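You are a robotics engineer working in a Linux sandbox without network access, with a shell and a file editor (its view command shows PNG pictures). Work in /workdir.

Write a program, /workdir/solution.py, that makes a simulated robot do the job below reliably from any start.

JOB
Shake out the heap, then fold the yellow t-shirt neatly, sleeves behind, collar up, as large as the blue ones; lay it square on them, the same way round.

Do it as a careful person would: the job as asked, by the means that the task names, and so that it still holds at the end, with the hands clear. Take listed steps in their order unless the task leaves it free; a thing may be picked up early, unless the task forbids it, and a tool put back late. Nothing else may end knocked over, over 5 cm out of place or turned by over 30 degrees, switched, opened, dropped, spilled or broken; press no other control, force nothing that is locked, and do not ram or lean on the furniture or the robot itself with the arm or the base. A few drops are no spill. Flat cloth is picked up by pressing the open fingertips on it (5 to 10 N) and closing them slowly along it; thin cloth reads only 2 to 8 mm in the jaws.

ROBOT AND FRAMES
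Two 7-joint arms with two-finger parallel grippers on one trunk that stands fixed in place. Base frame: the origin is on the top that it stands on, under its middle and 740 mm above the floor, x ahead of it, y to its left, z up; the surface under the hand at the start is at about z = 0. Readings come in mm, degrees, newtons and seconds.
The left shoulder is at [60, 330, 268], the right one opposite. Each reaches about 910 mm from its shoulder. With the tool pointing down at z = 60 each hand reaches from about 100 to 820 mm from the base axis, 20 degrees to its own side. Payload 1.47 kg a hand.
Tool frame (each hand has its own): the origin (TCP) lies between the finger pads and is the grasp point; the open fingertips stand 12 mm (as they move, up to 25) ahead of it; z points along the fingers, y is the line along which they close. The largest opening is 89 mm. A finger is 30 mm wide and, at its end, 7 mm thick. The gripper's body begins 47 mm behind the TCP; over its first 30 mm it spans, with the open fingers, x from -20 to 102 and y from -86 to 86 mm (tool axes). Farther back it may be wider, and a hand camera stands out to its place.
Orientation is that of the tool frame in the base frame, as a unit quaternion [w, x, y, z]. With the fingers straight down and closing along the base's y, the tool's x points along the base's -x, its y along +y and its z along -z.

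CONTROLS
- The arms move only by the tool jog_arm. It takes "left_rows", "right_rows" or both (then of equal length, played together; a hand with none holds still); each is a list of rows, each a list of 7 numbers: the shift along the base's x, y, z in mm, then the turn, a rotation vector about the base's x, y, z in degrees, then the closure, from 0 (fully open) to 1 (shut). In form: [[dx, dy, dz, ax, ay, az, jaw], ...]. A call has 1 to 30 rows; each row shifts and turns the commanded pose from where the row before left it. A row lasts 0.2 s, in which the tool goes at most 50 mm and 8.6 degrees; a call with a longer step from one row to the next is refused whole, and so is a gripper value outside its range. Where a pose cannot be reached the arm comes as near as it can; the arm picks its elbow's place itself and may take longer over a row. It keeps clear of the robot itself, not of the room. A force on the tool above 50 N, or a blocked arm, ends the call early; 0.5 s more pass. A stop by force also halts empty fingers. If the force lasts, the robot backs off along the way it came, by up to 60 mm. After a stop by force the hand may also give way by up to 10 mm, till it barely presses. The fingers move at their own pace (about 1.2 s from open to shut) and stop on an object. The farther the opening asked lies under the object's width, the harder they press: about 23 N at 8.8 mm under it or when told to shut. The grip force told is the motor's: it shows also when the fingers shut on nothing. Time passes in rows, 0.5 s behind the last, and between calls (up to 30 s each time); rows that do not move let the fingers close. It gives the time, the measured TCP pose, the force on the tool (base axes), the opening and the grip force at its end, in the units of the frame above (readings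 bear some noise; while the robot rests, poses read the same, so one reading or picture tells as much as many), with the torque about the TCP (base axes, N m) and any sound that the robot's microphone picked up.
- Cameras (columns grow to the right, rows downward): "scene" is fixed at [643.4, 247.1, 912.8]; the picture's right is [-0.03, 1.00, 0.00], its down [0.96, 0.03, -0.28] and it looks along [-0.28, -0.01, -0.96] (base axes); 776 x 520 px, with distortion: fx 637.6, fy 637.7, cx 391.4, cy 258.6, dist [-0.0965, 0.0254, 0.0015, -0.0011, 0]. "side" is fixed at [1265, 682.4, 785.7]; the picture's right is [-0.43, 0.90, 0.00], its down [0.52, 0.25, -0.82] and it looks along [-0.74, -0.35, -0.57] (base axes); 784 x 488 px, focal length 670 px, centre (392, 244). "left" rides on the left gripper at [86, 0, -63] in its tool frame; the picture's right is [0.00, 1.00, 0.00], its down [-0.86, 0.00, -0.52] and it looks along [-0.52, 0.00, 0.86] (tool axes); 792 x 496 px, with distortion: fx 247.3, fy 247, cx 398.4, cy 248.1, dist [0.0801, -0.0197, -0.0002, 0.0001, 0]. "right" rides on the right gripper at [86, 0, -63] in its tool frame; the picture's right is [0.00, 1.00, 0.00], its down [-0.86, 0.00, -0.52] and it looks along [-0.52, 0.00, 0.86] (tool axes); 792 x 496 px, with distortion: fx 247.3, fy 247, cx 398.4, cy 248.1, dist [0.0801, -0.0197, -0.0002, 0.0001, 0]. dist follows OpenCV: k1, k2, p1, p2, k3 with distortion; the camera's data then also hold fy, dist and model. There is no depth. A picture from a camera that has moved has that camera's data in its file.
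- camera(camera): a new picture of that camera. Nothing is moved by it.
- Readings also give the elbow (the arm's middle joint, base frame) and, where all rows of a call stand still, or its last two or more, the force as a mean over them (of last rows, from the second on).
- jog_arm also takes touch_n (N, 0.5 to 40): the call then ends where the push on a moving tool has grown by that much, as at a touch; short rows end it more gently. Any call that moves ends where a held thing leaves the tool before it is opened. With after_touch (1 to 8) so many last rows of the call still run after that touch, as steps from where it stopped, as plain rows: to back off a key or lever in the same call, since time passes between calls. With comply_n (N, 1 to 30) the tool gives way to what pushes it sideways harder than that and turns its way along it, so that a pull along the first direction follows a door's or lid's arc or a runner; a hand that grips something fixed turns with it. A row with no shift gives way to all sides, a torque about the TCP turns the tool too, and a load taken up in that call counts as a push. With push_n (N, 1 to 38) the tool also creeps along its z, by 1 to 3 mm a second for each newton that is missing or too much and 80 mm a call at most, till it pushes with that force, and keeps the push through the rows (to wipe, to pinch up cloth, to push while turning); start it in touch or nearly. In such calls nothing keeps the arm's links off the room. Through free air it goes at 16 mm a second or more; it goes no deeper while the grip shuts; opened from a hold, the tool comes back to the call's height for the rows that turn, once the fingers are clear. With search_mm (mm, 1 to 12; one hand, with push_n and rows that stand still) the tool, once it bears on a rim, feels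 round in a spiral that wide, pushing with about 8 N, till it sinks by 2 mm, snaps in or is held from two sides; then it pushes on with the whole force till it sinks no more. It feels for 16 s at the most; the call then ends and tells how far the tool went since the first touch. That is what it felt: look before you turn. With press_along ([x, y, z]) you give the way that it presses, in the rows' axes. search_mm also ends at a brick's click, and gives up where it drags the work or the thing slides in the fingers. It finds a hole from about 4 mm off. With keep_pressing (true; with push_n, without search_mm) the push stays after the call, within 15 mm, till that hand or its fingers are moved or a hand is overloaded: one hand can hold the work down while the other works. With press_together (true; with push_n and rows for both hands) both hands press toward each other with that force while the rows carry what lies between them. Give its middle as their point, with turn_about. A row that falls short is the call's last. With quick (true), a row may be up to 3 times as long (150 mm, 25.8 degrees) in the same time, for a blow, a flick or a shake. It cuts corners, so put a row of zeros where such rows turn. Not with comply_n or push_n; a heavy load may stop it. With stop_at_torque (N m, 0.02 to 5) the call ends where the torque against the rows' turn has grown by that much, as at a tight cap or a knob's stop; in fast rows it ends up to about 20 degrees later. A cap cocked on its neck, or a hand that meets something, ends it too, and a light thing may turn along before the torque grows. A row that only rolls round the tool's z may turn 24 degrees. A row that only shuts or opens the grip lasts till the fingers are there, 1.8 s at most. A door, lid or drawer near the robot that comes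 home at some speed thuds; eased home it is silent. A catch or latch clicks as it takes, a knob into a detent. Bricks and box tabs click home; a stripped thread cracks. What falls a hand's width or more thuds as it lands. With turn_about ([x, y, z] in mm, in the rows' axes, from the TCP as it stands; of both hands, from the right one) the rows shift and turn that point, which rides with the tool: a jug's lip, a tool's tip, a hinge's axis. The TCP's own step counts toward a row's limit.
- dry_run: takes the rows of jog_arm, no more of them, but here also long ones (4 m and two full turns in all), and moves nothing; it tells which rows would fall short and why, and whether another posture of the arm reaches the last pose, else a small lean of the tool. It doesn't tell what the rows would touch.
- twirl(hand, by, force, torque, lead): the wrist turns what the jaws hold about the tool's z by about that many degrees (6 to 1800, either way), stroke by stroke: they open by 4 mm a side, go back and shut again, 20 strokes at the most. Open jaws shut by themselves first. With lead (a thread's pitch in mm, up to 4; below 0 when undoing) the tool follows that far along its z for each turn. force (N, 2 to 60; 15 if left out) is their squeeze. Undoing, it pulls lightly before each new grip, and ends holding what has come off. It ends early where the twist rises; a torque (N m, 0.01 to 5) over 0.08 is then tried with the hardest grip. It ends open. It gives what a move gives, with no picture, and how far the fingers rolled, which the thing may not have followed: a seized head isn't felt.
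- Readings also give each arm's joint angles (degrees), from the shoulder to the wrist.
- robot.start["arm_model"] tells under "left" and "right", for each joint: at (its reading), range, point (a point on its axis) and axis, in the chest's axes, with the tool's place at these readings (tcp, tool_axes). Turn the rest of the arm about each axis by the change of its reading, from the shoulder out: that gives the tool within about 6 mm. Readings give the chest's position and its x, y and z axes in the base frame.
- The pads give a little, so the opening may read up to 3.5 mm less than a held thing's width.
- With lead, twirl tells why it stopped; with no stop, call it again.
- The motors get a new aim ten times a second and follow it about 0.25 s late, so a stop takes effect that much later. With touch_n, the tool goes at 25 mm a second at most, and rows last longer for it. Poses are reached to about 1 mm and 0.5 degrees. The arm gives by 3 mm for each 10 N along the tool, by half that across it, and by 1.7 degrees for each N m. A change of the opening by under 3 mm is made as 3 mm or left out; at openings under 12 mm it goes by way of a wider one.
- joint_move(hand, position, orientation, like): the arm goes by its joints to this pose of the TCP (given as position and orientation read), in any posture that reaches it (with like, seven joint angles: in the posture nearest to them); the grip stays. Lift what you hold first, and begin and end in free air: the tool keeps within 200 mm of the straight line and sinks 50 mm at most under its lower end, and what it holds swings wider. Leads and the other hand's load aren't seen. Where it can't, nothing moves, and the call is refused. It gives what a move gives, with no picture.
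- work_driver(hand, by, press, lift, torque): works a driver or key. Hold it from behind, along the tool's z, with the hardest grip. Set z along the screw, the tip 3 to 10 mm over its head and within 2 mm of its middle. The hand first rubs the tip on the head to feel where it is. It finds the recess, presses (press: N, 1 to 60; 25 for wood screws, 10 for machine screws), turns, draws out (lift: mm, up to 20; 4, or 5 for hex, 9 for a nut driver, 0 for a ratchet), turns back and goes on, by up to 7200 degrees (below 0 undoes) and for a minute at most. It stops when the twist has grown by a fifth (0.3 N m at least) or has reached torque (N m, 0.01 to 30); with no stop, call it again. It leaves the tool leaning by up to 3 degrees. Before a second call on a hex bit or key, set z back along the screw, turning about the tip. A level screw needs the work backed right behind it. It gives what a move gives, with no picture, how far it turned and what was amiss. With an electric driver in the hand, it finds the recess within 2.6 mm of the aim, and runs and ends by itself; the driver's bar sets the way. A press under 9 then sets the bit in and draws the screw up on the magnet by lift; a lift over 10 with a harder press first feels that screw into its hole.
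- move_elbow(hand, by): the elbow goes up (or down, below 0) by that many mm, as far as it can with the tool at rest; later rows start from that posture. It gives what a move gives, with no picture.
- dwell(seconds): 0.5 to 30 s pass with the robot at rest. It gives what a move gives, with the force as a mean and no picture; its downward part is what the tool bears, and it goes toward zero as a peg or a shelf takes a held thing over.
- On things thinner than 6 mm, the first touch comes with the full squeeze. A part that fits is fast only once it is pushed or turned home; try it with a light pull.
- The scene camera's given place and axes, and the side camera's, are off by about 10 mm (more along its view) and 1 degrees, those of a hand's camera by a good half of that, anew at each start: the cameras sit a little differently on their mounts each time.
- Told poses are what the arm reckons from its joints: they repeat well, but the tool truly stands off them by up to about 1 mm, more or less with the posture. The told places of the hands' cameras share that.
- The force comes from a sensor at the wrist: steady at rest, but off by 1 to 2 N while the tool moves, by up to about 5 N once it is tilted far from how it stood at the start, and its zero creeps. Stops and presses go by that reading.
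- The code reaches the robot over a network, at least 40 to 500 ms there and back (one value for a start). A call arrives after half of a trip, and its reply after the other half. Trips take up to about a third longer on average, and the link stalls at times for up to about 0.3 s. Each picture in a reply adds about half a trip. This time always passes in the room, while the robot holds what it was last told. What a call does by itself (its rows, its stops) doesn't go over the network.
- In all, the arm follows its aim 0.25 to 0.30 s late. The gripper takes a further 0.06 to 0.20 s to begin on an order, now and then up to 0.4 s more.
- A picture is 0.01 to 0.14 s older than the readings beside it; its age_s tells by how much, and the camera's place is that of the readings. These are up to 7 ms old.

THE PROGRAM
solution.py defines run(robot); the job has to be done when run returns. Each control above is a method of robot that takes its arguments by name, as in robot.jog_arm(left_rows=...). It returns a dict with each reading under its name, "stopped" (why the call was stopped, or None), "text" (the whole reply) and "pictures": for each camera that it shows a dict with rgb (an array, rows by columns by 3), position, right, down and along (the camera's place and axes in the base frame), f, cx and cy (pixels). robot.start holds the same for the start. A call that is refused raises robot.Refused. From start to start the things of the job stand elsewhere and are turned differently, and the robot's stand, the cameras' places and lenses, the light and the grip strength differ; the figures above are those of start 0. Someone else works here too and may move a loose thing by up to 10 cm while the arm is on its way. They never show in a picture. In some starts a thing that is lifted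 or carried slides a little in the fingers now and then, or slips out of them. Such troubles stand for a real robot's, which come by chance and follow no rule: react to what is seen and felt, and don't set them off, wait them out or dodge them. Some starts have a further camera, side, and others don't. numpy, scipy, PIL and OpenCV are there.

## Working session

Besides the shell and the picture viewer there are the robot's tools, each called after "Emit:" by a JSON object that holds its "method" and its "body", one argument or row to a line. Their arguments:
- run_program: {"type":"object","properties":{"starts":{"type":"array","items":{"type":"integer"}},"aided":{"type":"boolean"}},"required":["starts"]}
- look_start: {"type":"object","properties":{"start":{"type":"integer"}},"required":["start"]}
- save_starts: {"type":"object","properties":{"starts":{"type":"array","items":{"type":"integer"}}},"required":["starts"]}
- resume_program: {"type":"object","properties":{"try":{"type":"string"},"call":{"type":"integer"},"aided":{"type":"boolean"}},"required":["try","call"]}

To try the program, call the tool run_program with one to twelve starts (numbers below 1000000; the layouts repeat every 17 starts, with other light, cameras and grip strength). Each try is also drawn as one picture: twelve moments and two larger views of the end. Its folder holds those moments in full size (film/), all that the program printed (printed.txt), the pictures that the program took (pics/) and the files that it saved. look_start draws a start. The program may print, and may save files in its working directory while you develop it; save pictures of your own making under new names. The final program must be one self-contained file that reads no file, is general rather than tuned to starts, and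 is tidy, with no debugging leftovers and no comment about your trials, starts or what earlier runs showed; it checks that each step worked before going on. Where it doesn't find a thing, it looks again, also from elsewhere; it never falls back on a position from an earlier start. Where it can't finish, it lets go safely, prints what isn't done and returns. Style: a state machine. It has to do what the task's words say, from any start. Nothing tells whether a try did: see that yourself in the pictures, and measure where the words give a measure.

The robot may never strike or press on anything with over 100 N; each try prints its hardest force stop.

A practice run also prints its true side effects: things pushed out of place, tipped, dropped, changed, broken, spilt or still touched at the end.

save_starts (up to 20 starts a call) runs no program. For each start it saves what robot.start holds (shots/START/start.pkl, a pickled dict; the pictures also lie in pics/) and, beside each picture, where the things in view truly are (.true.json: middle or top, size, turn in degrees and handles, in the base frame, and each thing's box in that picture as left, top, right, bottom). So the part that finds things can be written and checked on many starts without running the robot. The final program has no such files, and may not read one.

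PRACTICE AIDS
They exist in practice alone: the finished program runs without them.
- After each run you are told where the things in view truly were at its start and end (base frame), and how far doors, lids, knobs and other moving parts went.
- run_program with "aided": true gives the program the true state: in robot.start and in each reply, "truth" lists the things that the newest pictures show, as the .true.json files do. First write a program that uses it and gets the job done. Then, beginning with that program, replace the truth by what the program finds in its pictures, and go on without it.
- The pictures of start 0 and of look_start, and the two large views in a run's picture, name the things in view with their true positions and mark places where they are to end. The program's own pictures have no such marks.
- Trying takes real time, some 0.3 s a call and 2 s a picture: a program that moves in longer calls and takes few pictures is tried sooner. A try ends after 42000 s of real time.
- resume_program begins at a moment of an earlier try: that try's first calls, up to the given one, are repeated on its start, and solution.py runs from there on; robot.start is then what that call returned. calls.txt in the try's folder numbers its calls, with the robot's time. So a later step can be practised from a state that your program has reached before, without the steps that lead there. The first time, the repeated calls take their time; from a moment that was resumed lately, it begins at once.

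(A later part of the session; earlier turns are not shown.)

```bash
cd /workdir; cat src/g_eyes.py src/h_holds.py src/i_job.py
```

```text
# ---------------------------------------------------------------- finding the things

PILE_HEIGHT = 41.0
ROUNDING = np.array([5.0, 11.0])    # its rounded edges make the pile look so much smaller than it is
COLLAR_CONTRAST = 0.06


def ring(centre, radius):
    """Points on a disc."""
    return at_height(centre, 0) + heading(137.5 * np.arange(60)) * radius * np.sqrt(np.linspace(0, 1, 60))[:, None]


class Eyes:
    """Finds the shirt and the pile, and looks again from elsewhere where they do not show in full."""

    def __init__(self, handler):
        self.handler, self.room = handler, handler.room
        self.first_sight = None     # the pile and its outline as they were found, and the postures that they were seen from

    def search(self, colour, least, name):
        """Look over the table, part by part, till a patch of this colour shows. Gives points on it."""
        room = self.room
        middle = (room.end - TABLE_LENGTH / 2) * room.axes[0] + (room.wall - TABLE_DEPTH / 2) * room.axes[1]
        views, looks = [self.handler.view(camera) for camera in ("scene", *HANDS)], 0
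        for _ in range(10):
            chart = Chart(middle, 840, views, room, 20, step=4)
            outline = chart.outline(colour, least)
            if outline:
                return outline.points
            cells, unseen = chart.cells[::12, ::12], chart.source[::12, ::12] < 0
            on_table = room.on_table(cells) > 20
            near = norm(cells[on_table][:, None] - cells[on_table]) < 280
            part = near[(near @ ((unseen[on_table] + 0.1) * 0.1 ** looks)).argmax()]
            looks = looks + part
            views = self.handler.survey(cells[on_table][part])[:2] + views[:7]
        raise Unfinished(f"{name} cannot be found")

    def hidden_rim(self, chart, outline):
        beyond = outline.rim - 12 * outline.inward
        return beyond[chart.hidden(beyond) & (self.handler.free(beyond, 500) > 0)]

    def shirt(self, points, height, views=None):
        """The shirt's outline and the views that show it. It is looked for at the points first, or in these views."""
        earlier = []
        for attempt in range(5):
            views = views or self.handler.survey(points)
            chart = Chart(points.mean(0), 540, views[:2] + earlier + views[2:], self.room, height)
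            outline = chart.outline(yellowness, 6000)
            if outline is None:
                points, views = self.search(yellowness, 5000, "the yellow shirt"), None
                continue
            hidden, astray = self.hidden_rim(chart, outline), norm(outline.centre - at_height(points.mean(0), 0)) > 140
            if attempt >= 2 or not (astray or len(hidden) > 4):
                return outline, views[:2] + earlier
            points = np.r_[outline.points[::len(outline.points) // 60], hidden[::len(hidden) // 25 + 1]]
            earlier, views = views[:2] + earlier, None
        raise Trouble("the yellow shirt does not show from near")

    def pile_chart(self, views, centre):
        return Chart(centre, 330, views, self.room, PILE_HEIGHT - 4, draped=False)

    def find_pile(self):
        """Measure the pile. The dark band of its neckline tells which way round it lies."""
        centre, sights = self.search(blueness, 12000, "the pile of blue shirts").mean(0), []
        for _ in range(6):
            views = self.handler.survey(ring(centre, 190))
            chart = self.pile_chart(views, centre)
            outline = chart.outline(blueness, 12000)
            if outline is None:
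                centre = self.search(blueness, 12000, "the pile of blue shirts").mean(0)
                continue
            box = outline.box(views[0].position, PILE_HEIGHT)
            facings = [box.facing(box.angle + turn) for turn in (0, 90, 180, 270)]
            contrasts = np.array([find_collar(views, pile, (0, pile.size[1] / 2), PILE_HEIGHT)[0] for pile in facings])
            doubt = (max(0.04 - np.diff(np.sort(contrasts))[-1], 0) * 100
                     + (chart.at(chart.source, outline.rim - 12 * outline.inward) != 0).mean() * 10
                     + max(0.92 - outline.area / box.size.prod(), 0) * 20 + norm(outline.centre - centre) / 150)
            sights.append((doubt, facings[contrasts.argmax()], outline, self.handler.stance))
            centre = outline.centre
            if doubt < 0.2 + 0.3 * len(sights):
                break
        if not sights:
            raise Trouble("the pile does not show from near")
        self.first_sight = min(sights, key=lambda sight: sight[0])[1:]
        self.room.pile = self.first_sight[0]

    def follow_pile(self):
        """Look at the pile again from where it was first seen; it has moved as its bare edges have. Gives the views."""
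        (first, outline, stance), pile = self.first_sight, self.room.pile
        views = self.handler.views_from(stance)
        chart = self.pile_chart(views[:1], pile.origin)
        blue = ndi.binary_opening(chart.merged(blueness) > 0) & chart.near_table
        covered = (chart.merged(yellowness) > 0) | (chart.source < 0)
        both = ndi.binary_fill_holes(ndi.binary_closing(blue | covered, iterations=3))
        bare = chart.cells[blue & ~ndi.binary_erosion(both) & ~ndi.binary_dilation(covered, iterations=3)][::4]
        if len(bare) > 10:
            fit = fit_pattern(outline, pile.local(bare), [first])
            self.room.pile = Box(pile.at(fit.local(first.origin)), pile.angle + first.angle - fit.angle, pile.size, pile.height)
        return views

    def aim(self, hand, point, outline, height):
        """How far the cloth lies off its outline round a point, as the hand sees it from just above."""
        chart = Chart(point, 85, [self.handler.view(hand)], self.room, height, step=1.5)
        near = (chart.source >= 0) & (np.abs(outline.inside(chart.cells)) < 32)
        cells, signs = chart.cells[near][::2], np.sign(chart.merged(yellowness)[near][::2])
        weights = np.exp(-(norm((cells - point)[:, :2]) / 60) ** 2)
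        line = np.arange(-18, 19, 1.5)
        shifts = np.stack(np.meshgrid(line, line, [0.0]), -1).reshape(-1, 3)
        wrong = np.clip(0.5 - signs * outline.inside(cells - shifts[:, None]) / 4, 0, 1) @ weights / (weights.sum() + 1)
        best = (wrong + norm(shifts) / 1500).argmin()
        if wrong[best] > 0.16:
            raise Trouble("the shirt has been moved")
        return shifts[best]


# ---------------------------------------------------------------- judging how the shirt lies

class Spread:
    """How well the shirt is spread out, by its outline. Its face is 1 with the back up, -1 with the front up
    and 0 where that cannot be told."""

    def __init__(self, outline, views, slack):
        self.frame, self.open, self.flat, self.face = None, False, False, 0
        if outline.area < 120000:
            return
        points = pattern()
        guesses = [Frame(outline.centre - 0.52 * LENGTH * heading(angle), angle) for angle in range(0, 360, 30)]
        self.frame = frame = fit_pattern(outline, points, guesses)
        depths, (out, up) = outline.inside(frame.at(points)), np.abs(points).T
        trunk = (out < 120) | ((up > 55) & (up < 245))
        self.open = np.percentile(np.abs(depths[trunk]), 85) < 25
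        seen = frame.local(outline.rim)
        self.flaws = [np.abs(depths[trunk]).max() / 20,
                      max(-seen[:, 1].min(), seen[:, 1].max() - LENGTH) / 18,
                      (SLEEVE_TIP[0] - min(seen[:, 0].max(), -seen[:, 0].min())) / 55,
                      -depths[up < 60].min() / 45,
                      (170000 - outline.area) / 18000]
        self.flat = max(self.flaws) < slack
        if self.open:
            self.contrast = find_collar(views, frame, (0, LENGTH), 5)[0]
            self.face = -1 if self.contrast > COLLAR_CONTRAST else 1


def side_profile(outline, frame, side):
    """Places up the shirt, and how far out its edge lies at each."""
    ups = np.arange(14, 432, 8.0)
    return ups, np.array([outline.extent(frame.at((0, up)), side * frame.side) for up in ups])


def packet_flaws(outline, views, packet, size, height):
    """What keeps the folded shirt from being neat; each is over 1 where it will not do."""
    contrast, shift = find_collar(views, packet, (0, packet.size[1] / 2), height, 30)
    return {"size": np.abs(packet.size - size).max() / 19,
            "sticking out": packet.outside(outline.rim).max() / 14,
            "corners": -outline.inside(packet.corners()).min() / 40,
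            "collar": max(COLLAR_CONTRAST / 2 / max(contrast, 1e-3), abs(shift[0]) / 27)}


# ---------------------------------------------------------------- choosing where to take up the crumpled shirt

PICK_OPENING, PICK_INSET = 42.0, 24.0
ANOTHER_PICK = 12.0     # the cost of having to take the shirt up once more

ANYWHERE = 0.1          # the worth of a hold at any part that is no corner


def landmarks(outline):
    """For each point of the rim, how likely a hem corner, a sleeve tip and a shoulder lies just inside it.
    A small network that was taught on simulated crumpled shirts passes what each point sees along the rim."""
    weights = iter(np.sinh(np.frombuffer(base64.b85decode("".join(WEIGHTS.split())), np.int8) / 24) / 20)

    def take(rows, columns=40):
        return np.fromiter(weights, float, rows * columns).reshape(rows, columns)

    def layer(values, columns=40):
        return values @ take(values.shape[1], columns) + take(1, columns)

    state = np.maximum(layer(outline.features()), 0)
    for stride in (1, 3, 9, 20, 2, 6):
        taps = [np.roll(state, -stride * step, 0) for step in range(-2, 3)] + [state.mean(0)]
        state = state + np.maximum(layer(sum(tap * gain for tap, gain in zip(taps, take(6)))), 0)
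    return dict(zip("HSA", 1 / (1 + np.exp(-layer(state, 3).T))))


def choices(handler, outline, spread):
    """Holds that are worth trying, the most promising first: worth, hold and grips."""
    room, middles = handler.room, outline.rim + PICK_INSET * outline.inward
    step = room.pile.outside(middles)
    usable = (handler.free(middles, 500) > 25) & ((step > 30) | (step < -25)) & (outline.inside(middles) > 8)
    usable &= np.minimum(*(handler.reach[hand].cost(middles) for hand in HANDS)) < 25

    def grip(held, outward):
        return Grip(at_height(held, room.ground(held) + 8), outward, PICK_OPENING, 30)

    peaks = []
    for part, chances in landmarks(outline).items():
        chances = (chances + norm(outline.rim - outline.centre) / 1e4) * usable * handler.rng.uniform(0.9, 1, len(chances))
        for _ in range(3):
            best = chances.argmax()
            if chances[best]:
                held = middles[best] + PICK_OPENING / 2 * outline.inward[best]
                peaks.append((part, min(chances[best], 1), grip(held, -outline.inward[best])))
            chances = chances * (norm(middles - middles[best]) > 70)
    found = [(ANYWHERE + (ONE_HAND.worth - ANYWHERE) * chance, ONE_HAND, [taken]) for _, chance, taken in peaks]
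    for (part, a, first), (partner, b, second) in itertools.combinations(peaks, 2):
        hold = HOLDS["".join(sorted(part + partner))]
        if 170 < norm(first.middle - second.middle) < hold.span + 40:
            found.append((hold.worth * a * b + 1.8 * ANYWHERE * (a + b - 2 * a * b), hold, [first, second]))
    if spread.open:
        corners = np.array([(HEM[0] - 20, PICK_OPENING + 4), (20 - HEM[0], PICK_OPENING + 4)])
        grips = [grip(held, -spread.frame.up) for held in spread.frame.at(corners)]
        if all(outline.inside(taken.middle) > 10 and handler.free(taken.middle) > 20 for taken in grips):
            found.append((1.05, HOLDS["HH"], grips))
    return sorted(found, key=lambda choice: -choice[0])


def liking(spots, spread, worth, hold, grips):
    """How good each spot is for laying the shirt out from this hold, by the side at which the left hand ends."""
    holding = np.minimum(spots.holding(hold.next_grips), 40)
    if hold is not HOLDS["HH"]:
        return lambda side: 0.7 * holding.min(0) + 0.1 * holding.max(0) + spots.astray / 50
    if not spread.face:
        sure = min(worth, 1)
        return lambda side: sure * spots.folding + (1 - sure) * holding.min(0)
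    # The same face comes up again if the left hand ends on the side that it took.
    needed = spread.face * np.sign(spread.frame.local(grips["left"].held)[0] - spread.frame.local(grips["right"].held)[0])
    # Where that side is hard, the shirt is first laid where the hands can swap corners.
    later = ANOTHER_PICK + spots.last_lay[-needed]
    return lambda side: np.minimum(spots.folding + 100 * (side != needed), later + holding[int(side > 0)])


# ---------------------------------------------------------------- the job

MOST_HANDLINGS, MOST_STEPS = 36, 130
ON_PILE = 14.0          # how far an edge of the folded shirt may end from the pile's


class State(Enum):
    FIND_PILE = "finding the pile of blue shirts"
    INSPECT = "seeing how the yellow shirt lies"
    SHAKE_OUT = "shaking the shirt out"
    FOLD_SIDE = "folding a side in"
    CHECK_SIDES = "checking the folded sides"
    FOLD_HALF = "folding the shirt in half"
    CHECK_PACKET = "checking the folded shirt"
    CARRY = "bringing the folded shirt onto the pile"
    DONE = "done"


# Where the job goes on after a trouble; a state that is not named here is tried again.
AFTER_TROUBLE = {State.SHAKE_OUT: State.INSPECT, State.FOLD_SIDE: State.CHECK_SIDES,
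                 State.FOLD_HALF: State.CHECK_SIDES, State.CARRY: State.CHECK_PACKET}


class Job:
    """The state machine. Each state's method gives the next state; each handling is followed by a look."""

    def __init__(self, robot):
        self.body = Body(robot)
        views = [View(picture) for camera, picture in robot.start["pictures"].items() if camera != "side"]
        self.room = find_room(views, [arm.base for arm in self.body.arms.values()])
        self.handler = Handler(self.body, self.room)
        self.eyes = Eyes(self.handler)
        self.handlings = 0
        self.size = self.planned_for = self.carrier = self.spots = None
        self.expected = self.outline = self.views = self.spread = None      # where the shirt should be; what was seen
        self.holds = []                                                     # the holds that it was shaken out by
        self.frame = self.folds = self.side = self.edges = self.refolds = None
        self.packet, self.drags = None, 0

    def run(self):
        state = State.FIND_PILE
        try:
            for _ in range(MOST_STEPS):
                print(state.value)
                if state is State.DONE:
                    return
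                try:
                    state = getattr(self, state.name.lower())()
                except NoWay as trouble:
                    print(f"  {trouble}")
                    state = State.INSPECT if state is State.SHAKE_OUT else self.start_over()
                except (Trouble, self.body.robot.Refused) as trouble:
                    print(f"  {trouble}")
                    self.handler.let_go_anywhere()
                    state = AFTER_TROUBLE.get(state, state)
            raise Unfinished("too many steps have failed")
        except Unfinished as reason:
            self.handler.let_go_anywhere()
            print(f"Not done: the yellow shirt does not lie folded on the pile. Stopped while {state.value}: {reason}.")

    # ---- what the states share

    def plan_ahead(self):
        """Work out the ways to the pile and the spots for folding, anew if the pile has moved."""
        if self.planned_for is None or norm(self.planned_for.corners() - self.room.pile.corners()).max() > 20:
            self.planned_for = self.room.pile
            self.carrier = Carrier(self.handler, self.size)
            self.spots = Spots(self.handler, self.carrier)

    def see(self, height, views=None):
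        self.outline, self.views = self.eyes.shirt(self.expected, height, views)
        self.expected = self.outline.points

    def take(self, grips, courses, height=None):
        """Go to the grips and pinch them. With the height of the shirt, make sure first that it has not moved."""
        if self.handlings >= MOST_HANDLINGS:
            raise Unfinished(f"the shirt has been handled {MOST_HANDLINGS} times")
        self.handler.approach(courses)
        if height:
            self.eyes.check_unmoved(courses, self.outline, height)
        self.handlings += 1
        self.handler.pinch(grips, courses)

    def move_cloth(self, grips, courses, height, speed):
        """Pinch, carry the cloth along the courses and let it go."""
        self.take(grips, courses, height)
        count = len(next(iter(courses.values())).positions)
        Rows(self.body, courses).along(courses, range(2, count - 2), speed).play()
        self.handler.check_hold(courses)
        self.handler.let_go(courses)

    def plan_fold(self, held, targets, outward, openings=FOLD_OPENING):
        lifts = [self.room.ground(points)[:, None] * UP for points in (held, targets)]
        jobs = [(Grip(point, outward, opening), target)
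                for point, target, opening in zip(held + lifts[0], targets + lifts[1], np.broadcast_to(openings, len(held)))]
        plan = self.handler.plan_any([option for _, option in self.handler.hands_for(jobs)], fold_keys)
        if plan is None:
            raise NoWay("the arms cannot make the fold where the shirt lies")
        return plan

    def plan_carry(self, packet):
        for cost, goal, options in self.carrier.moves(packet)[:6]:
            plan = cost < 55 and self.handler.plan_any(options, lambda *job: draw_keys(self.room, *job))
            if plan:
                return goal, plan
        raise NoWay("the arms cannot bring the folded shirt to the pile from there")

    def start_over(self):
        self.spread = Spread(self.outline, self.views, 0)
        return State.SHAKE_OUT

    # ---- the states

    def find_pile(self):
        self.expected = self.eyes.search(yellowness, 5000, "the yellow shirt")
        self.eyes.find_pile()
        self.size = self.room.pile.size + ROUNDING
        return State.INSPECT

    def inspect(self):
        self.see(4)
        if self.room.pile.outside(self.outline.rim).min() < 110 and self.holds:
            self.eyes.follow_pile()
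        self.plan_ahead()
        self.spread = Spread(self.outline, self.views, 1 + 0.04 * len(self.holds))
        if not (self.holds and self.spread.flat and self.spread.face > 0):
            return State.SHAKE_OUT
        self.frame, self.folds, self.refolds, self.drags = self.spread.frame, {}, 0, 0
        self.eyes.follow_pile()
        self.plan_ahead()
        try:
            self.rehearse()
        except NoWay:
            self.spots.shun(self.frame, 6)
            raise
        return self.next_fold()

    def rehearse(self):
        """Make sure that the rest of the job can be done where the flat shirt lies."""
        frame = self.frame
        if self.handler.free(frame.at(pattern({1: 125, -1: 125}))).min() < -5:
            raise NoWay("the shirt does not lie on the bare table")
        for side in (1, -1):
            self.plan_fold(*side_fold(frame, side, self.size[0] / 2), side * frame.side)
        self.plan_fold(*half_fold(frame, self.size[1]), frame.up)
        self.plan_carry(Box(frame.at([0, self.size[1] / 2]), frame.angle + 180, self.size))

    def shake_out(self):
        grips, hold, spot, courses = self.plan_shake()
        self.take(grips, courses)
        self.holds.append(hold)
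        self.expected = spot.at(ring(0 * UP, 0.6)[:, :2] * (max(hold.width, 480 * (hold.span > 0)), hold.hang) + (0, hold.hang / 2))
        Rows(self.body, courses).by(25 * UP, 130).along(courses, [2], 300).along(courses, [3, 4], 420).play()
        self.handler.check_hold(courses)
        if len(courses) == 2:
            self.handler.stretch(courses, 5)
        (Rows(self.body, courses).along(courses, [5], 240).along(courses, [5.45, 5, 5.45, 5], 600).rest(2)
         .along(courses, [6, 7], 350).along(courses, [8], 300).play())
        self.handler.let_go(courses)
        return State.INSPECT

    def plan_shake(self):
        """The grips, hold, spot and courses that promise to get the shirt flat soonest."""
        plans, found = [], []
        for worth, hold, grips in choices(self.handler, self.outline, self.spread):
            stale = 0 if self.spread.flat else sum(1 for _ in itertools.takewhile(lambda last: last is hold, self.holds[::-1]))
            for cost, jobs in self.handler.hands_for([(grip, None) for grip in grips]):
                found.append((0.4 * cost - 3 * ANOTHER_PICK * worth * 0.8 ** stale, worth, hold, jobs))
        found.sort(key=lambda way: way[0])
        for first in range(0, min(len(found), 24), 6):
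            for cost, worth, hold, jobs in found[first:first + 6]:
                grips = {hand: grip for hand, (grip, _) in jobs.items()}
                layings = self.spots.layings(grips, hold, liking(self.spots, self.spread, worth, hold, grips))
                least = min(self.spots.last_lay.values()) * (hold is HOLDS["HH"])
                plans += [(cost + 0.4 * (lay - least) + rank, grips, hold, spot, paths)
                          for rank, (lay, spot, paths) in enumerate(layings)]
            plans.sort(key=lambda plan: plan[0])
            for _, grips, hold, spot, paths in plans[:14]:
                courses = self.handler.plan(self.spots.lay_keys(grips, spot, paths))
                if courses:
                    return grips, hold, spot, courses
            del plans[:14]
        raise NoWay("the arms cannot take the shirt up")

    def next_fold(self):
        """Choose the next fold from the outline: a side that sticks out, else the one in half."""
        for side in [*self.folds, *(side for side in (1, -1) if side not in self.folds)]:
            ups, outs = side_profile(self.outline, self.frame, side)
            line = self.folds.get(side, self.size[0] - self.folds.get(-side, self.size[0] / 2))
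            edge = np.minimum(np.percentile(outs, 45), line + 20)
            if side in self.folds and np.sort(outs[3:-3])[2] < line - 32:
                return self.start_over()
            if (outs < edge + 16).all():
                self.folds[side] = edge
                continue
            self.refolds += side in self.folds
            if self.refolds > 3:
                return self.start_over()
            solid = ndi.minimum_filter1d(outs, 3)
            spots = [(solid - 0.5 * np.abs(ups - up) - 500 * (np.abs(ups - up) > 105)).argmax() for up in (HEM_GRIP, SLEEVE_GRIP)]
            spots = [spot for spot in spots if solid[spot] > edge + 14] or [outs.argmax()]
            self.side, self.edges, self.folds[side] = side, np.c_[solid[spots], ups[spots]], line
            return State.FOLD_SIDE
        right, left = self.folds[1], self.folds[-1]
        if abs(right + left - self.size[0]) > 21 or abs(right - left) > 46:
            return self.start_over()
        return State.FOLD_HALF

    def fold_side(self):
        held, targets = side_fold(self.frame, self.side, self.folds[self.side], self.edges)
        openings = self.edges[:, 0] - np.abs(self.frame.local(held)[:, 0]) - FOLD_MARGIN
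        self.move_cloth(*self.plan_fold(held, targets, self.side * self.frame.side, openings), 5, 170)
        self.expected = self.frame.at(pattern(self.folds))
        return State.CHECK_SIDES

    def check_sides(self):
        self.see(6)
        moved = Frame(self.outline.centre - 0.52 * LENGTH * self.frame.up, self.frame.angle)
        points = pattern(self.folds)
        self.frame = frame = fit_pattern(self.outline, points[points[:, 0] * self.side < 70], [self.frame, moved])
        ends = frame.at([(out, up) for out in (-54, 0, 54) for up in (0, NAPE[1] + abs(out) / 5)])
        if np.abs(self.outline.inside(ends)).max() > 30:
            return State.INSPECT
        return self.next_fold()

    def fold_half(self):
        frame = Frame(self.frame.at([(self.folds[1] - self.folds[-1]) / 2, 0]), self.frame.angle)
        hem = 200 - np.median([self.outline.extent(frame.at((out, 200)), -frame.up) for out in np.arange(-80, 81, 20)])
        frame = Frame(frame.at([0, hem]), frame.angle)
        shoulders = [200 + self.outline.extent(frame.at((out, 200)), frame.up) for out in (SHOULDER_GRIP, -SHOULDER_GRIP)]
        self.packet = Box(frame.at([0, self.size[1] / 2]), frame.angle + 180, self.size)
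        self.move_cloth(*self.plan_fold(*half_fold(frame, self.size[1], shoulders), frame.up), 8, 200)
        self.expected = ring(self.packet.origin, 190)
        return State.CHECK_PACKET

    def check_packet(self):
        views = self.eyes.follow_pile()
        self.plan_ahead()
        self.see(10, views if norm(self.packet.origin - self.room.pile.origin) < 90 else None)
        if self.outline.area > 1.45 * self.size.prod() and not self.drags:
            return State.CHECK_SIDES
        self.packet = self.outline.box().facing(self.packet.angle)
        height = self.room.ground(self.packet.origin) + PACKET_HEIGHT
        flaws = packet_flaws(self.outline, self.views, self.packet, self.size, height)
        if max(flaws.values()) > 1 + 0.01 * self.handlings or self.drags > 6:
            print(f"  the folded shirt is not neat: {max(flaws, key=flaws.get)}")
            return self.start_over()
        return State.DONE if self.carrier.misfit(self.packet) < ON_PILE + 1.5 * max(self.drags - 1, 0) else State.CARRY

    def carry(self):
        goal, plan = self.plan_carry(self.packet)
        self.drags += 1
        self.move_cloth(*plan, 10, 130)
        self.packet, self.expected = goal, ring(goal.origin, 190)
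        return State.CHECK_PACKET


def run(robot):
    Job(robot).run()
```

```bash
cd /workdir; cat dev/lab.py; cat q/done/24.py; cat dev/hooks.py dev/b1.py dev/aid.py
```

```text
"""resume experiments: the next file in /workdir/q is run"""
import sys,os; sys.path.insert(0,'/workdir/dev')
import lib,traceback
from lib import *
from aid import Logged,chart_picture
class Wrap:
    def __init__(s,robot,n):
        s.r=robot; s.Refused=robot.Refused; s.start={**start(n),**{k:v for k,v in robot.start.items() if k!='pictures'}}
    def __getattr__(s,name): return getattr(s.r,name)
class Lab:
    def __init__(s,robot,n):
        s.robot=Logged(Wrap(robot,n)); s.robot.t=s.robot.start.get('time',0); s.body=Body(s.robot); s.room=Room(*ROOMS[n%17]); s.k=0
        s.room.pile=Box([-900,-900,0],0,(215,244),41)
        for h in HANDS: s.body.opening[h]=0.0 if s.body.width(h)<12 else WIDEST if s.body.width(h)>85 else s.body.width(h)
        s._h=None
    @property
    def handler(s):
        if s._h is None: s._h=Handler(s.body,s.room)
        return s._h
    def view(s,camera): return Handler.view(s,camera)
    def rows(s,hands=HANDS): return Rows(s.body,list(hands))
    def grip(s,tag=''):
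        print('  GRIP',tag,*['%s w%.1f g%.0f z%.1f f%s'%(h[0],s.body.width(h),s.body.now[h+'_gripper_force'],s.body.pose(h)[0][2],np.array(s.body.now[h+'_force'])) for h in HANDS],flush=True)
    def snap(s,tag,cameras=HANDS):
        out=[]
        for c in cameras:
            v=s.view(c); s.k+=1; cv2.imwrite(f'p{s.k:02d}_{tag}_{c}.jpg',v.rgb[...,::-1],[1,93]); out.append(v)
        return out
    def chart(s,tag,views,centre,half=330,height=4,marks=()):
        c=Chart(np.array(centre,float),half,views,s.room,height,step=max(half/220,.7)); s.k+=1
        im=chart_picture(c,None,marks); cv2.putText(im,tag,(4,16),0,.55,(255,255,255),2); cv2.imwrite(f'c{s.k:02d}_{tag}.jpg',im); return c
    def edge(s,hand,point,outward,view=None):
        """the true edge near a point, from the hand's picture"""
        view=view or s.view(hand); t=np.arange(-30,30,.5); across=np.cross(UP,outward)
        pts=at_height(point,3)+t[None,:,None]*outward+np.arange(-10,11,5)[:,None,None]*across
        y=cv2.remap(yellowness(view.rgb),view.project(pts),None,cv2.INTER_LINEAR)>0
        d=np.median(y.sum(1))*.5-30; print('  edge',hand,d); return at_height(point,0)+d*outward
    def frame_for(s,hand,outward,roll=0.,pitch=0.):
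        """tool down, closing across an edge, nearest to the present yaw; roll lowers the outer finger"""
        now=bearing(s.body.pose(hand)[1][:,0]); yaw=now+wrap(2*(bearing(outward)+90-now))/2
        return spin(np.radians(pitch)*tool_down(yaw)[:,1])@tool_down(yaw,roll,bearing(-outward))
def run(robot):
    for f in sorted(glob.glob('/workdir/q/*.py')):
        g=f.replace('/q/','/q/done/')
        try: os.rename(f,g)
        except OSError: continue
        print('EXPERIMENT',os.path.basename(f),time.strftime('%H:%M:%S'))
        env=dict(globals()); env['robot']=robot
        try: exec(open(g).read(),env)
        except Exception: traceback.print_exc(file=sys.stdout)
        print('END',time.strftime('%H:%M:%S')); return
F1=Frame([628,334,0],157.7)
def pinch(L,spec,close,force=7,rest=3,snap=True):
    """spec: hand -> dict(at, out, opening, margin, roll, along) ; close: openings of the closing rows"""
    hover={}
    for h,p in spec.items():
        out=p['out']; p['frame']=L.frame_for(h,np.cross(UP,out) if p.get('along') else out,p.get('roll',0),p.get('pitch',0))
        hover[h]=(at_height(p['at'],85),p['frame'])
    L.rows(spec).to(hover,240,{h:p['opening'] for h,p in spec.items()},2).play()
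    near={}
    for h,p in spec.items():
        e=L.edge(h,p['at'],p['out']); mid=e+p['out']*(p['margin']-(15 if p.get('along') else p['opening']/2)); near[h]=(at_height(mid,p.get('z',4)+9),p['frame'])
    L.rows(spec).to(near,120).play()
    r=L.rows(spec).rest(rest); n=len(close)
    for k,gap in enumerate(close):
        r.by({h:-p['out']*p['opening']/2*p.get('shift',.8)*(not p.get('along'))/n for h,p in spec.items()},opening=float(gap))
    r.play(push_n=force,press_along=[0,0,-1]); L.grip('shut')
    if snap: L.snap('shut',spec)
def pinch2(L,spec,close=(0,),force=7,rest=3,refine=True):
    """spec: hand -> dict(at, out, opening, depth, skew, roll, pitch)"""
    hover={}
    for h,p in spec.items():
        p['axis']=heading(bearing(p['out'])+p.get('skew',0)); p['frame']=L.frame_for(h,p['axis'],p.get('roll',0),p.get('pitch',0)); p.setdefault('opening',30)
        hover[h]=(at_height(p['at'],p.get('z',0)+70),p['frame'])
    L.rows(spec).to(hover,240,{h:p['opening'] for h,p in spec.items()},2).play()
    near={}
    for h,p in spec.items():
        p['edge']=L.edge(h,p['at'],p['out']) if refine else p['at']; mid=p['edge']-p['out']*p.get('depth',10)
        near[h]=(at_height(mid,p.get('z',0)+p.get('above',9)+15*abs(np.sin(np.radians(p.get('pitch',0))))+20*abs(np.sin(np.radians(p.get('roll',0))))),p['frame'])
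    L.rows(spec).to(near,150).play()
    r=L.rows(spec).rest(rest); n=len(close)
    for k,gap in enumerate(close):
        r.by({h:-p['axis']*(p['axis']@p['out'])*p['opening']/2*p.get('shift',.8)/n for h,p in spec.items()},opening=float(gap))
    r.play(push_n=force,press_along=[0,0,-1]); L.grip('shut')
def probe(L,spec,tag,**k):
    print('PROBE',tag,{h:{a:b for a,b in p.items() if a not in('at','out')} for h,p in spec.items()})
    pinch2(L,spec,**k); L.rows(spec).by(35*UP,180).play(); L.grip('up'); L.snap(tag,spec)
    L.rows(spec).by({h:-32*UP+p['out']*12 for h,p in spec.items()},180).by(0*UP,opening=30.).by(40*UP).play()

class X(Lab):
    """experiments with the real handler"""
    def __init__(s,robot,n,pile):
        super().__init__(robot,n); s.room.pile=Box([pile[0],pile[1],0],pile[2],(210,233),41.); s.eyes=Eyes(s.handler); s.outline=None
        s.cam='side' if 'side' in s.robot.start['pictures'] else 'scene'
    def see(s,tag,points,height=4,frame=None,half=330,lines=()):
        s.outline,s.views=s.eyes.shirt(points,height); c=Chart(s.outline.centre,half,s.views,s.room,height,step=half/330); s.k+=1
        im=chart_picture(c,s.outline); cv2.putText(im,tag,(4,16),0,.55,(255,255,255),2); cv2.imwrite(f'c{s.k:02d}_{tag}.jpg',im)
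        pickle.dump((s.outline,s.views),open(f'see_{tag}.pkl','wb')); print('  SEE',tag,'area',s.outline.area,s.robot.yellow and {k:s.robot.yellow.get(k) for k in('size','top_z','lies_open','own_corners','neck')},flush=True)
    def take(s,grips,courses,height=4):
        s.handler.approach(courses)
        for h,c in courses.items():
            if s.outline is not None:
                d=s.eyes.aim(h,grips[h].middle,s.outline,height); print('  AIM',h,d); c.positions=c.positions+d
        s.handler.pinch(grips,courses); s.grip('shut')
    def side(s,tag): s.snap(tag,[s.cam])
def describe(courses):
    for h,c in courses.items():
        print('  COURSE',h,'strain %.1f'%c.strain)
        for p,f in zip(c.positions,c.frames): print('      ',p.round(),'yaw %.0f lean %.0f toward %.0f'%(bearing(f[:,0]),np.degrees(np.arccos(-f[2,2])),bearing(f[:,2])))
def hh_lay(L,frame,spot,shake=False,tension=3.):
    h=L.handler; S=Spots.__new__(Spots); S.handler=h
    sides=dict(zip(HANDS,(1,-1) if frame.side[1]>0 else (-1,1)))
    grips={k:Grip(frame.at([sides[k]*158,0])+3*UP,-frame.up) for k in HANDS}
    shares=np.array([1,.7,.35,0]); paths={}
    for k in HANDS:
        o=(1 if (spot.side[1]>0)==(k=='left') else -1)*168; paths[k]=spot.at(np.c_[o+0*shares,25+shares*520])+(shares*450+12)[:,None]*UP
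    c=h.plan(S.lay_keys(grips,spot,paths)); describe(c); L.take(grips,c)
    L.rows().by(25*UP,130).along(c,[2],300).along(c,[3,4],420).play(); L.grip('top')
    h.stretch(c,5); L.grip('stretched'); L.side('hang')
    L.rows().along(c,[5],240).along(c,[6],300).play(); L.grip('mid'); L.side('mid')
    L.rows().along(c,[7,8],300).play(); L.grip('down'); L.side('down'); L.snap('down')
    h.let_go(c)
def fold(L,grips,targets,tag,keys=None,height=5,speed=170):
    h=L.handler; p=h.plan_any([o for _,o in h.hands_for(list(zip(grips,targets)))],keys or fold_keys); g,c=p; describe(c); L.take(g,c,height)
    n=len(next(iter(c.values())).positions)
    L.rows(c).along(c,range(2,5),speed).play(); L.side(tag+'_mid')
    L.rows(c).along(c,range(5,n-2),speed).play(); L.grip('over'); L.snap(tag+'_over',[*c,L.cam]); h.let_go(c)
def mirror(frame,grip,axis,line,z):
    p=frame.local(grip.held); p[axis]=2*line-p[axis]; return frame.at(p)+z*UP

def drop(frame,gap): return np.abs(frame[2,:2])@[15,gap/2+7]
def let_go2(L,c):
    gap=max(L.body.width(h) for h in c)+20; up={h:(sag(x.frames[-3],gap+6)-sag(x.frames[-3],0))*UP for h,x in c.items()}
    (L.rows(c).by({h:u+.5*UP for h,u in up.items()},opening=gap,least=2).to({h:(x.positions[-2]+up[h],x.frames[-2]) for h,x in c.items()},120)
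      .to(poses(c,-1),250,WIDEST).play())
def hh_lay2(L,frame,spot):
    h=L.handler; sides=dict(zip(HANDS,(1,-1) if frame.side[1]>0 else (-1,1))); keys={}; hem=100-np.mean([L.outline.extent(frame.at([x,100]),-frame.up) for x in(-140,140)]); print('hem',hem)
    grips={k:Grip(frame.at([sides[k]*L.outline.extent(frame.at([0,16]),sides[k]*frame.side),hem+4])+3*UP,sides[k]*frame.side) for k in HANDS}
    span=norm(grips['left'].held-grips['right'].held); mid=(grips['left'].held+grips['right'].held)/2; print('span',span)
    a0=bearing(grips['left'].held-grips['right'].held); ends={k:(1 if (spot.side[1]>0)==(k=='left') else -1) for k in HANDS}; turn=wrap(bearing(ends['left']*spot.side)-a0)
    top=spot.at([0,535])+462*UP
    for k,g in grips.items():
        s=1 if k=='left' else -1; yaw=g.yaws(h.bases[k])[0]; ks=g.keys(yaw,h.bases[k])
        for sh,he in((.1,.3),(.55,.8),(1,1)): ks.append(Key(at_height(mid+sh*(top-mid)+s*heading(a0+sh*turn)*(span/2-4+10*sh),he*462),yaw+sh*turn,85*he,40*he+35,40))
        out=ends[k]*spot.side
        for sh,w,roll,pitch in((.7,10,75,60),(.35,10,55,55),(.08,8,35,40)): ks.append(Key(spot.at([0,15+sh*520])+out*(span/2+w)+(sh*450+12)*UP,yaw+turn,roll,pitch,30))
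        way=unit(out-.5*spot.up); end=spot.at([0,13])+out*(span/2)+10*UP
        ks+=[Key(p,yaw+turn,12,25,20,-22*way) for p in(end,end+30*way,end+30*way+HOVER*UP)]; keys[k]=ks
    c=h.plan(keys); describe(c); L.take(grips,c)
    L.rows().by(25*UP,130).along(c,[2],300).along(c,[3,4],420).rest(1).along(c,[5,6,7,8],300).play(); L.grip('down'); L.snap('down',[*HANDS,L.cam]); let_go2(L,c)
def hh_lay3(L,frame,spot,alpha=40):
    h=L.handler; sides=dict(zip(HANDS,(1,-1) if frame.side[1]>0 else (-1,1))); keys={}; hem=100-np.mean([L.outline.extent(frame.at([x,100]),-frame.up) for x in(-140,140)])
    grips={k:Grip(frame.at([s*(L.outline.extent(frame.at([0,25]),s*frame.side)-1),hem+1])+3*UP,heading(frame.angle+180+s*alpha),12) for k,s in sides.items()}
    span=norm(grips['left'].held-grips['right'].held); mid=(grips['left'].held+grips['right'].held)/2; print('span',span)
    a0=bearing(grips['left'].held-grips['right'].held); ends={k:(1 if (spot.side[1]>0)==(k=='left') else -1) for k in HANDS}; turn=wrap(bearing(ends['left']*spot.side)-a0)
    top=spot.at([0,535])+462*UP
    for first in(0,1):
      for second in(0,1):
        for (k,g),pick in zip(grips.items(),(first,second)):
            s=1 if k=='left' else -1; yaw=g.yaws(h.bases[k])[-pick]; ks=g.keys(yaw,h.bases[k])
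            twist=turn-wrap(2*(yaw-a0))*(ends[k]!=sides[k]); print(k,'yaw',yaw,'twist',twist)
            for sh,he in((.1,.3),(.55,.8),(1,1)): ks.append(Key(at_height(mid+sh*(top-mid)+s*heading(a0+sh*turn)*(span/2-4+10*sh),he*462),yaw+sh*(turn+twist)/2,85*he,40*he+35,40))
            out=ends[k]*spot.side
            for sh,w,roll,pitch in((.7,10,75,60),(.35,10,55,55),(.08,8,35,40)): ks.append(Key(spot.at([0,15+sh*520])+out*(span/2+w)+(sh*450+12)*UP,yaw+twist+sh*(turn-twist)/2,roll,pitch,20+30*sh))
            way=heading(spot.angle+180+ends[k]*alpha); end=spot.at([0,15])+out*(span/2)+8*UP
            ks+=[Key(p,yaw+twist,22,25,15,-22*way) for p in(end,end+28*way,end+28*way+HOVER*UP)]; keys[k]=ks
        c=h.plan(keys)
        if c: break
      if c: break
    describe(c); L.take(grips,c); L.snap('shut',HANDS)
    L.rows().by(25*UP,130).along(c,[2],300).along(c,[3,4],420).rest(1).along(c,[5,6,7,8],300).play(); L.grip('down'); L.snap('down',[*HANDS,L.cam]); let_go2(L,c)
def fold2(L,grips,targets,tag,height=5,speed=200,snap=False):
    h=L.handler; g,c=next(filter(None,(h.plan_any([o for _,o in h.hands_for(list(zip(grips,targets)))],fold_keys) for _ in range(5)))); describe(c); L.take(g,c,height)
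    n=len(next(iter(c.values())).positions)
    if snap: L.rows(c).along(c,range(2,5),speed).play(); L.snap(tag+'_mid',[*c,L.cam])
    L.rows(c).along(c,range(5 if snap else 2,n-2),speed).play(); L.grip('over'); L.snap(tag+'_over',[*c,L.cam][:3 if snap else 1]); let_go2(L,c)
def refit(L,F,folds,busy):
    p=pattern(folds); p=p[(p[:,0]*busy<70)&(np.abs(p[:,0])<175)]; F=fit_pattern(L.outline,p,[F]); print('  FRAME',F.origin,round(F.angle,1),*[side_profile(L.outline,F,s)[1][::2] for s in(1,-1)],sep='\n   '); return F
def hang_keys(g,aim,yaw,base):
    goal,ahead,z=aim; turn=wrap(bearing(ahead)-bearing(g.outward)); ks=g.keys(yaw,base); top=goal-ahead*235+(z+225)*UP
    ks+=[Key(g.held+g.outward*70+35*UP,yaw,15,30,10),Key(g.held-g.outward*40+200*UP,yaw,25,30,15),Key(g.held-g.outward*80+290*UP,yaw,25,30,15),Key(top+40*UP,yaw+turn,25,30,10),Key(top,yaw+turn,20,25,8)]
    ks+=[Key(goal-ahead*d+(z+e)*UP,yaw+turn,12,20,6,-l*ahead) for d,e,l in((130,135,12),(50,55,22),(0,16,26),(-25,20,26),(-25,120,12))]
    return ks
L=X(robot,1,(287,59,164))
if hasattr(robot,'c'): L.see('start',F1.at(pattern())[pattern()[:,1]<330])
else: L.outline=pickle.load(open(glob.glob('/workdir/runs/015*/see_start.pkl')[0],'rb'))[0]
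F=fit_pattern(L.outline,pattern()[pattern()[:,1]<230],[F1]); print(F.origin,F.angle)
spot=Frame([258,380,0],344); hh_lay3(L,F,spot); L.see('laid',spot.at(pattern())); h=L.handler
sp=Spread(L.outline,L.views,1); F=sp.frame; print('SPREAD',F.origin,F.angle,np.array(sp.flaws)*10,sp.face,getattr(sp,'contrast',None)); folds={}
def job(F,side,what):
    ups,outs=side_profile(L.outline,F,side); hem=100-L.outline.extent(F.at([side*130,100]),-F.up)
    if what=='s': k=(outs-500*((ups<290)|(ups>400))).argmax(); g=Grip(F.at([side*(outs[k]-3),ups[k]])+3*UP,side*F.side)
    elif what=='h': g=Grip(F.at([side*L.outline.extent(F.at([0,hem+16]),side*F.side),hem+16])+3*UP,side*F.side,9)
    else: k=(outs-ups/20).argmax(); g=Grip(F.at([side*outs[k],ups[k]+6])+3*UP,side*F.side,np.clip((outs[k]-107)/2.2,8,11))
    x,y=F.local(g.held); return g,F.at([side*min(218-side*x,side*x-10),y])+(11+12*(what=='s' and side<0))*UP
for side in(1,-1):
    jobs=[job(F,side,w) for w in 'hs']
    todo=['hs'] if h.plan_any([o for _,o in h.hands_for(jobs)],fold_keys) else ['h','s']
    for n,what in enumerate(todo+['x']):
        if what=='x' and side_profile(L.outline,F,side)[1].max()<124: break
        fold2(L,*zip(*[job(F,side,w) for w in what]),f's{side}_{what}')
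        L.see(f's{side}_{what}',F.at(pattern()),6); F=refit(L,F,folds,side)
    folds[side]=np.median(side_profile(L.outline,F,side)[1])
F=refit(L,F,folds,0); F=Frame(F.at([(folds[1]-folds[-1])/2,0]),F.angle); hem=100-L.outline.extent(F.at([0,100]),-F.up)
for xs in((84,-84),(78,-78),(70,-84),(84,-70),(70,-70)):
    g=[Grip(F.at([x,200+L.outline.extent(F.at((x,200)),F.up)])+5*UP,F.up,12) for x in xs]; t=[mirror(F,x,1,237+hem/2,24) for x in g]
    if h.plan_any([o for _,o in h.hands_for(list(zip(g,t)))],fold_keys): break
fold2(L,g,t,'half',height=8,speed=240,snap=True); L.see('half',ring(F.at([0,117]),190),15,half=220)
b=L.outline.box().facing(F.angle+180); print('BOX',b.origin,b.angle,b.size); L.side('packet')
pile=L.room.pile; g=Grip(b.origin-b.up*L.outline.extent(b.origin,-b.up)+5*UP,-b.up,14); goal=pile.at([0,-116+30])
g,c=h.plan_any([o for _,o in h.hands_for([(g,(goal,-pile.up,41))])],hang_keys); describe(c); L.take(g,c,15)
L.rows(c).along(c,[2],120).play(); L.snap('dragged',[*c,L.cam])
L.rows(c).along(c,[3,4],220).play(); L.grip('hang'); L.snap('hang',[*HANDS,'scene',L.cam])
L.rows(c).along(c,[5,6],200).rest(2).along(c,[7,8,9],200).play(); L.snap('laid',[*c,L.cam]); let_go2(L,c)
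L.see('pile',ring(pile.origin,190),55,half=220); b=L.outline.box().facing(pile.angle); print('BOX',pile.local(b.origin),b.angle-pile.angle,b.size); L.side('end')
"""the program with logging and chart pictures"""
import sys; sys.path.insert(0,'/workdir/dev')
import lib,traceback
from lib import *
from aid import Logged,chart_picture
QUIET=False; import os; lib.MOST_HANDLINGS=int(os.environ.get("MOST",36))
class Watch(Job):
    def __init__(s,robot):
        super().__init__(robot); s.k=0; s.robot=robot; print('room',bearing(s.room.axes[0]).round(),round(s.room.end),round(s.room.wall))
    def save(s,tag,lines=(),marks=(),half=330,height=4,centre=None):
        c=Chart(s.outline.centre if centre is None else centre,half,s.views,s.room,height,step=1.5); im=chart_picture(c,s.outline,marks); n=len(im)-1
        px=lambda p:(n-c.index(p)[...,::-1]).round().astype('i4')
        for l in lines:
            if len(l)==4: cv2.polylines(im,[px(l)],True,(255,255,0),1)
            else:
                for p in px(l): cv2.circle(im,tuple(map(int,p)),1,(255,255,0),-1)
        s.k+=1; cv2.putText(im,f'{s.k} {tag}',(4,16),0,.55,(255,255,255),2); cv2.imwrite(f'c{s.k:02d}.jpg',im)
        pickle.dump((tag,s.outline.grid.origin,s.outline.grid.step,np.packbits(s.outline.mask),s.outline.mask.shape,getattr(s.robot,'yellow',None)),open('seen.pkl','ab'))
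    def truth(s):
        t=getattr(s.robot,'yellow',None)
        if not t: return ''
        if 'own_corners' not in t: return str(t)
        H1,H2,S1,S2=np.array(t['own_corners']); return 'TRUE open %s top %s cross %.0f'%(t['lies_open'],t['top_z'],np.cross(H1-H2,np.array(t['neck'])-H2)[2]/1000)
    def find_pile(s):
        r=super().find_pile(); p=s.room.pile; print('  PILE',p.origin,round(p.angle,1),p.size); return r
    def inspect(s):
        s.spread=None
        try: return super().inspect()
        finally:
            p=s.spread
            if p:
                print('  SEE %d area %.0f open %d flat %d face %d'%(s.k+1,s.outline.area,p.open,p.flat,p.face),np.array(getattr(p,'flaws',[]))*10,'contrast %.3f'%getattr(p,'contrast',0),p.frame and (p.frame.origin[:2].round().tolist(),round(p.frame.angle%360)),s.truth(),flush=True)
    def plan_shake(s):
        t=time.time(); r=grips,hold,spot,courses=super().plan_shake(); name=([k for k,v in HOLDS.items() if v is hold]+['one'])[0]
        print('  HOLD',name,{h[0]:g.middle[:2].round().tolist() for h,g in grips.items()},'spot',spot.origin[:2].round(),round(spot.angle),'top',round(list(courses.values())[0].positions[4,2]),'strain',[round(float(c.strain),1) for c in courses.values()],'%.0fs'%(time.time()-t),flush=True)
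        s.save(name+' face%d'%s.spread.face,[s.spread.frame.at(pattern())] if s.spread.frame else [],[(h[0],g.middle) for h,g in grips.items()]); return r
    def next_fold(s):
        before=dict(s.folds); r=super().next_fold(); print('  FOLDS',{k:round(v) for k,v in s.folds.items()},r.name,s.edges.round().tolist() if r is State.FOLD_SIDE else '',s.truth())
        for side in before: print('    profile',side,side_profile(s.outline,s.frame,side)[1][::3].astype(int))
        s.save(r.name,[s.frame.at(pattern(before))],[('e',p) for p in s.frame.at(s.edges*[s.side,1])] if r is State.FOLD_SIDE else [],height=6); return r
    def check_packet(s):
        r=super().check_packet(); p=s.room.pile; b=s.packet
        print('  PACKET at',p.local(b.origin),'turn %.1f'%wrap(b.angle-p.angle),'size',b.size,'want',s.size,'misfit %.0f'%s.carrier.misfit(b),{k:round(float(v),2) for k,v in packet_flaws(s.outline,s.views,b,s.size,s.room.ground(b.origin)+PACKET_HEIGHT).items()},'pile',p.origin[:2],round(p.angle,1),s.truth(),flush=True)
        s.save(r.name,[b.corners(),p.corners()],half=230,height=10); return r
    def plan_carry(s,packet):
        goal,plan=r=super().plan_carry(packet); print('  CARRY',{h[0]:c.positions[[1,-3],:2].round().tolist() for h,c in plan[1].items()},'to misfit %.0f'%s.carrier.misfit(goal)); return r
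def run(robot):
    try: Watch(robot if QUIET else Logged(robot)).run()
    except Exception: traceback.print_exc(file=sys.stdout)
"""first real batch: lenient, with extra pictures"""
import sys; sys.path.insert(0,'/workdir/dev')
import lib,hooks,traceback
from lib import *
from aid import Logged
CAP=8000
class B1(hooks.Watch):
    def __init__(s,robot):
        super().__init__(robot); s.t0=time.time(); s.cam='side' if 'side' in robot.start['pictures'] else 'scene'
        try: print('DRY',robot.r.dry_run(left_rows=[[0,0,20,0,0,0,0],[1500,0,0,0,0,0,0]]))
        except Exception as e: print('DRY',repr(e))
        h=s.handler; let_go=h.let_go; stretch=h.stretch
        def lg(courses):
            s.body.look(s.cam); let_go(courses)
        def st(courses,key):
            stretch(courses,key); s.body.look(s.cam)
        h.let_go=lg; h.stretch=st
    def take(s,grips,courses,height=None):
        if time.time()-s.t0>CAP+(1500 if height else 0): raise Unfinished('time cap')
        super().take(grips,courses,height)
        if height: s.body.look(list(courses)[0])
    def inspect(s):
        S=lib.Spread
        def spread(o,v,slack):
            p=S(o,v,1+.12*len(s.holds))
            if p.flat and len(s.holds)>=3: p.face=1
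            return p
        lib.Spread=spread
        try: return super().inspect()
        finally: lib.Spread=S
    def next_fold(s):
        before=dict(s.folds); r=super().next_fold()
        if r is State.SHAKE_OUT:
            print('  LENIENT')
            todo=[x for x in(1,-1) if x not in before]
            s.folds={x:s.folds.get(x,s.size[0]/2) for x in(1,-1)}
            if not todo: return State.FOLD_HALF
            s.folds=before; s.side=todo[0]; s.folds[s.side]=s.size[0]/2; s.edges=np.array(((HEM[0],HEM_GRIP),(SLEEVE_TIP[0]-14,SLEEVE_GRIP))); return State.FOLD_SIDE
        return r
    def check_packet(s):
        r=super().check_packet()
        if r is State.SHAKE_OUT and s.drags<4:
            print('  LENIENT'); return State.DONE if s.carrier.misfit(s.packet)<ON_PILE else State.CARRY
        return r
def run(robot):
    try: B1(Logged(robot)).run()
    except Exception: traceback.print_exc(file=sys.stdout)
"""logging wrapper round the robot"""
import sys; sys.path.insert(0,'/workdir/dev')
from lib import *
class Logged:
    def __init__(s,robot):
        s.r=robot; s.start=robot.start; s.Refused=robot.Refused; s.t0=s.tl=time.time(); s.n=0; s.f=open('log.pkl','wb'); s.yellow=None; s.t=0; s.note(robot.start)
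        print('clock',time.strftime('%H:%M:%S'))
    def note(s,r):
        for t in r.get('truth') or []:
            if 'yellow' in t['name']: s.yellow=t
    def __getattr__(s,name):
        def f(**k):
            t=time.time(); think=t-s.tl
            try: r=getattr(s.r,name)(**k)
            except s.Refused as e: print('REFUSED',name,e,flush=True); s.tl=time.time(); raise
            s.n+=1; s.note(r); s.tl=time.time()
            pickle.dump((name,k,{a:b for a,b in r.items() if a!='pictures'}),s.f); s.f.flush()
            dt=(r.get('time') or s.t)-s.t; s.t+=dt; rows=k.get('left_rows') or k.get('right_rows') or []
            print(s.n,name,k.get('camera') or k.get('hand') or len(rows),'push'*('push_n' in k),'| think %.1f real %.0f/%.0f t %.1f(+%.1f)'%(think,s.tl-t,s.tl-s.t0,s.t,dt),r['stopped'] or '',
              *([f"{h[0]}{np.round(r[h+'_position']).astype(int).tolist()} w{r[h+'_width']:.1f} f{norm(np.array(r[h+'_force'])):.0f}" for h in HANDS] if 'left_position' in r else []),
              *(['dq %.0f'%np.abs(np.array(k['like'])-r[k['hand']+'_joint angles']).max()] if name=='joint_move' else []),flush=True)
            return r
        return f
def true_pile(truth):
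    if not any('blue' in t['name'] for t in truth): return Pile([-300,200,0],heading(45),(330,330),41)
    t=max([t for t in truth if 'blue' in t['name']],key=lambda t:t['centre'][2])
    return Pile(t['centre'],heading(t['yaw']+90),t['size'][:2],41)
def chart_picture(chart,outline=None,marks=()):
    im=np.ascontiguousarray(chart.merged(lambda rgb:rgb,0)[...,::-1]); im=np.clip(im*(110/max(np.median(im[chart.source>=0]),1)),0,255).astype('u1')
    if outline is not None: im[tuple(np.round(chart.index(outline.rim)).astype(int).T[::-1])]=(0,0,255)
    im=np.ascontiguousarray(im.transpose(1,0,2)[::-1,::-1]); n=len(im)-1
    for name,p in marks:
        i=chart.index(p); c=(int(n-i[1]),int(n-i[0])); cv2.circle(im,c,3,(255,0,0),-1); cv2.putText(im,name,(c[0]+4,c[1]-4),0,.45,(255,255,255),1)
    return im
```

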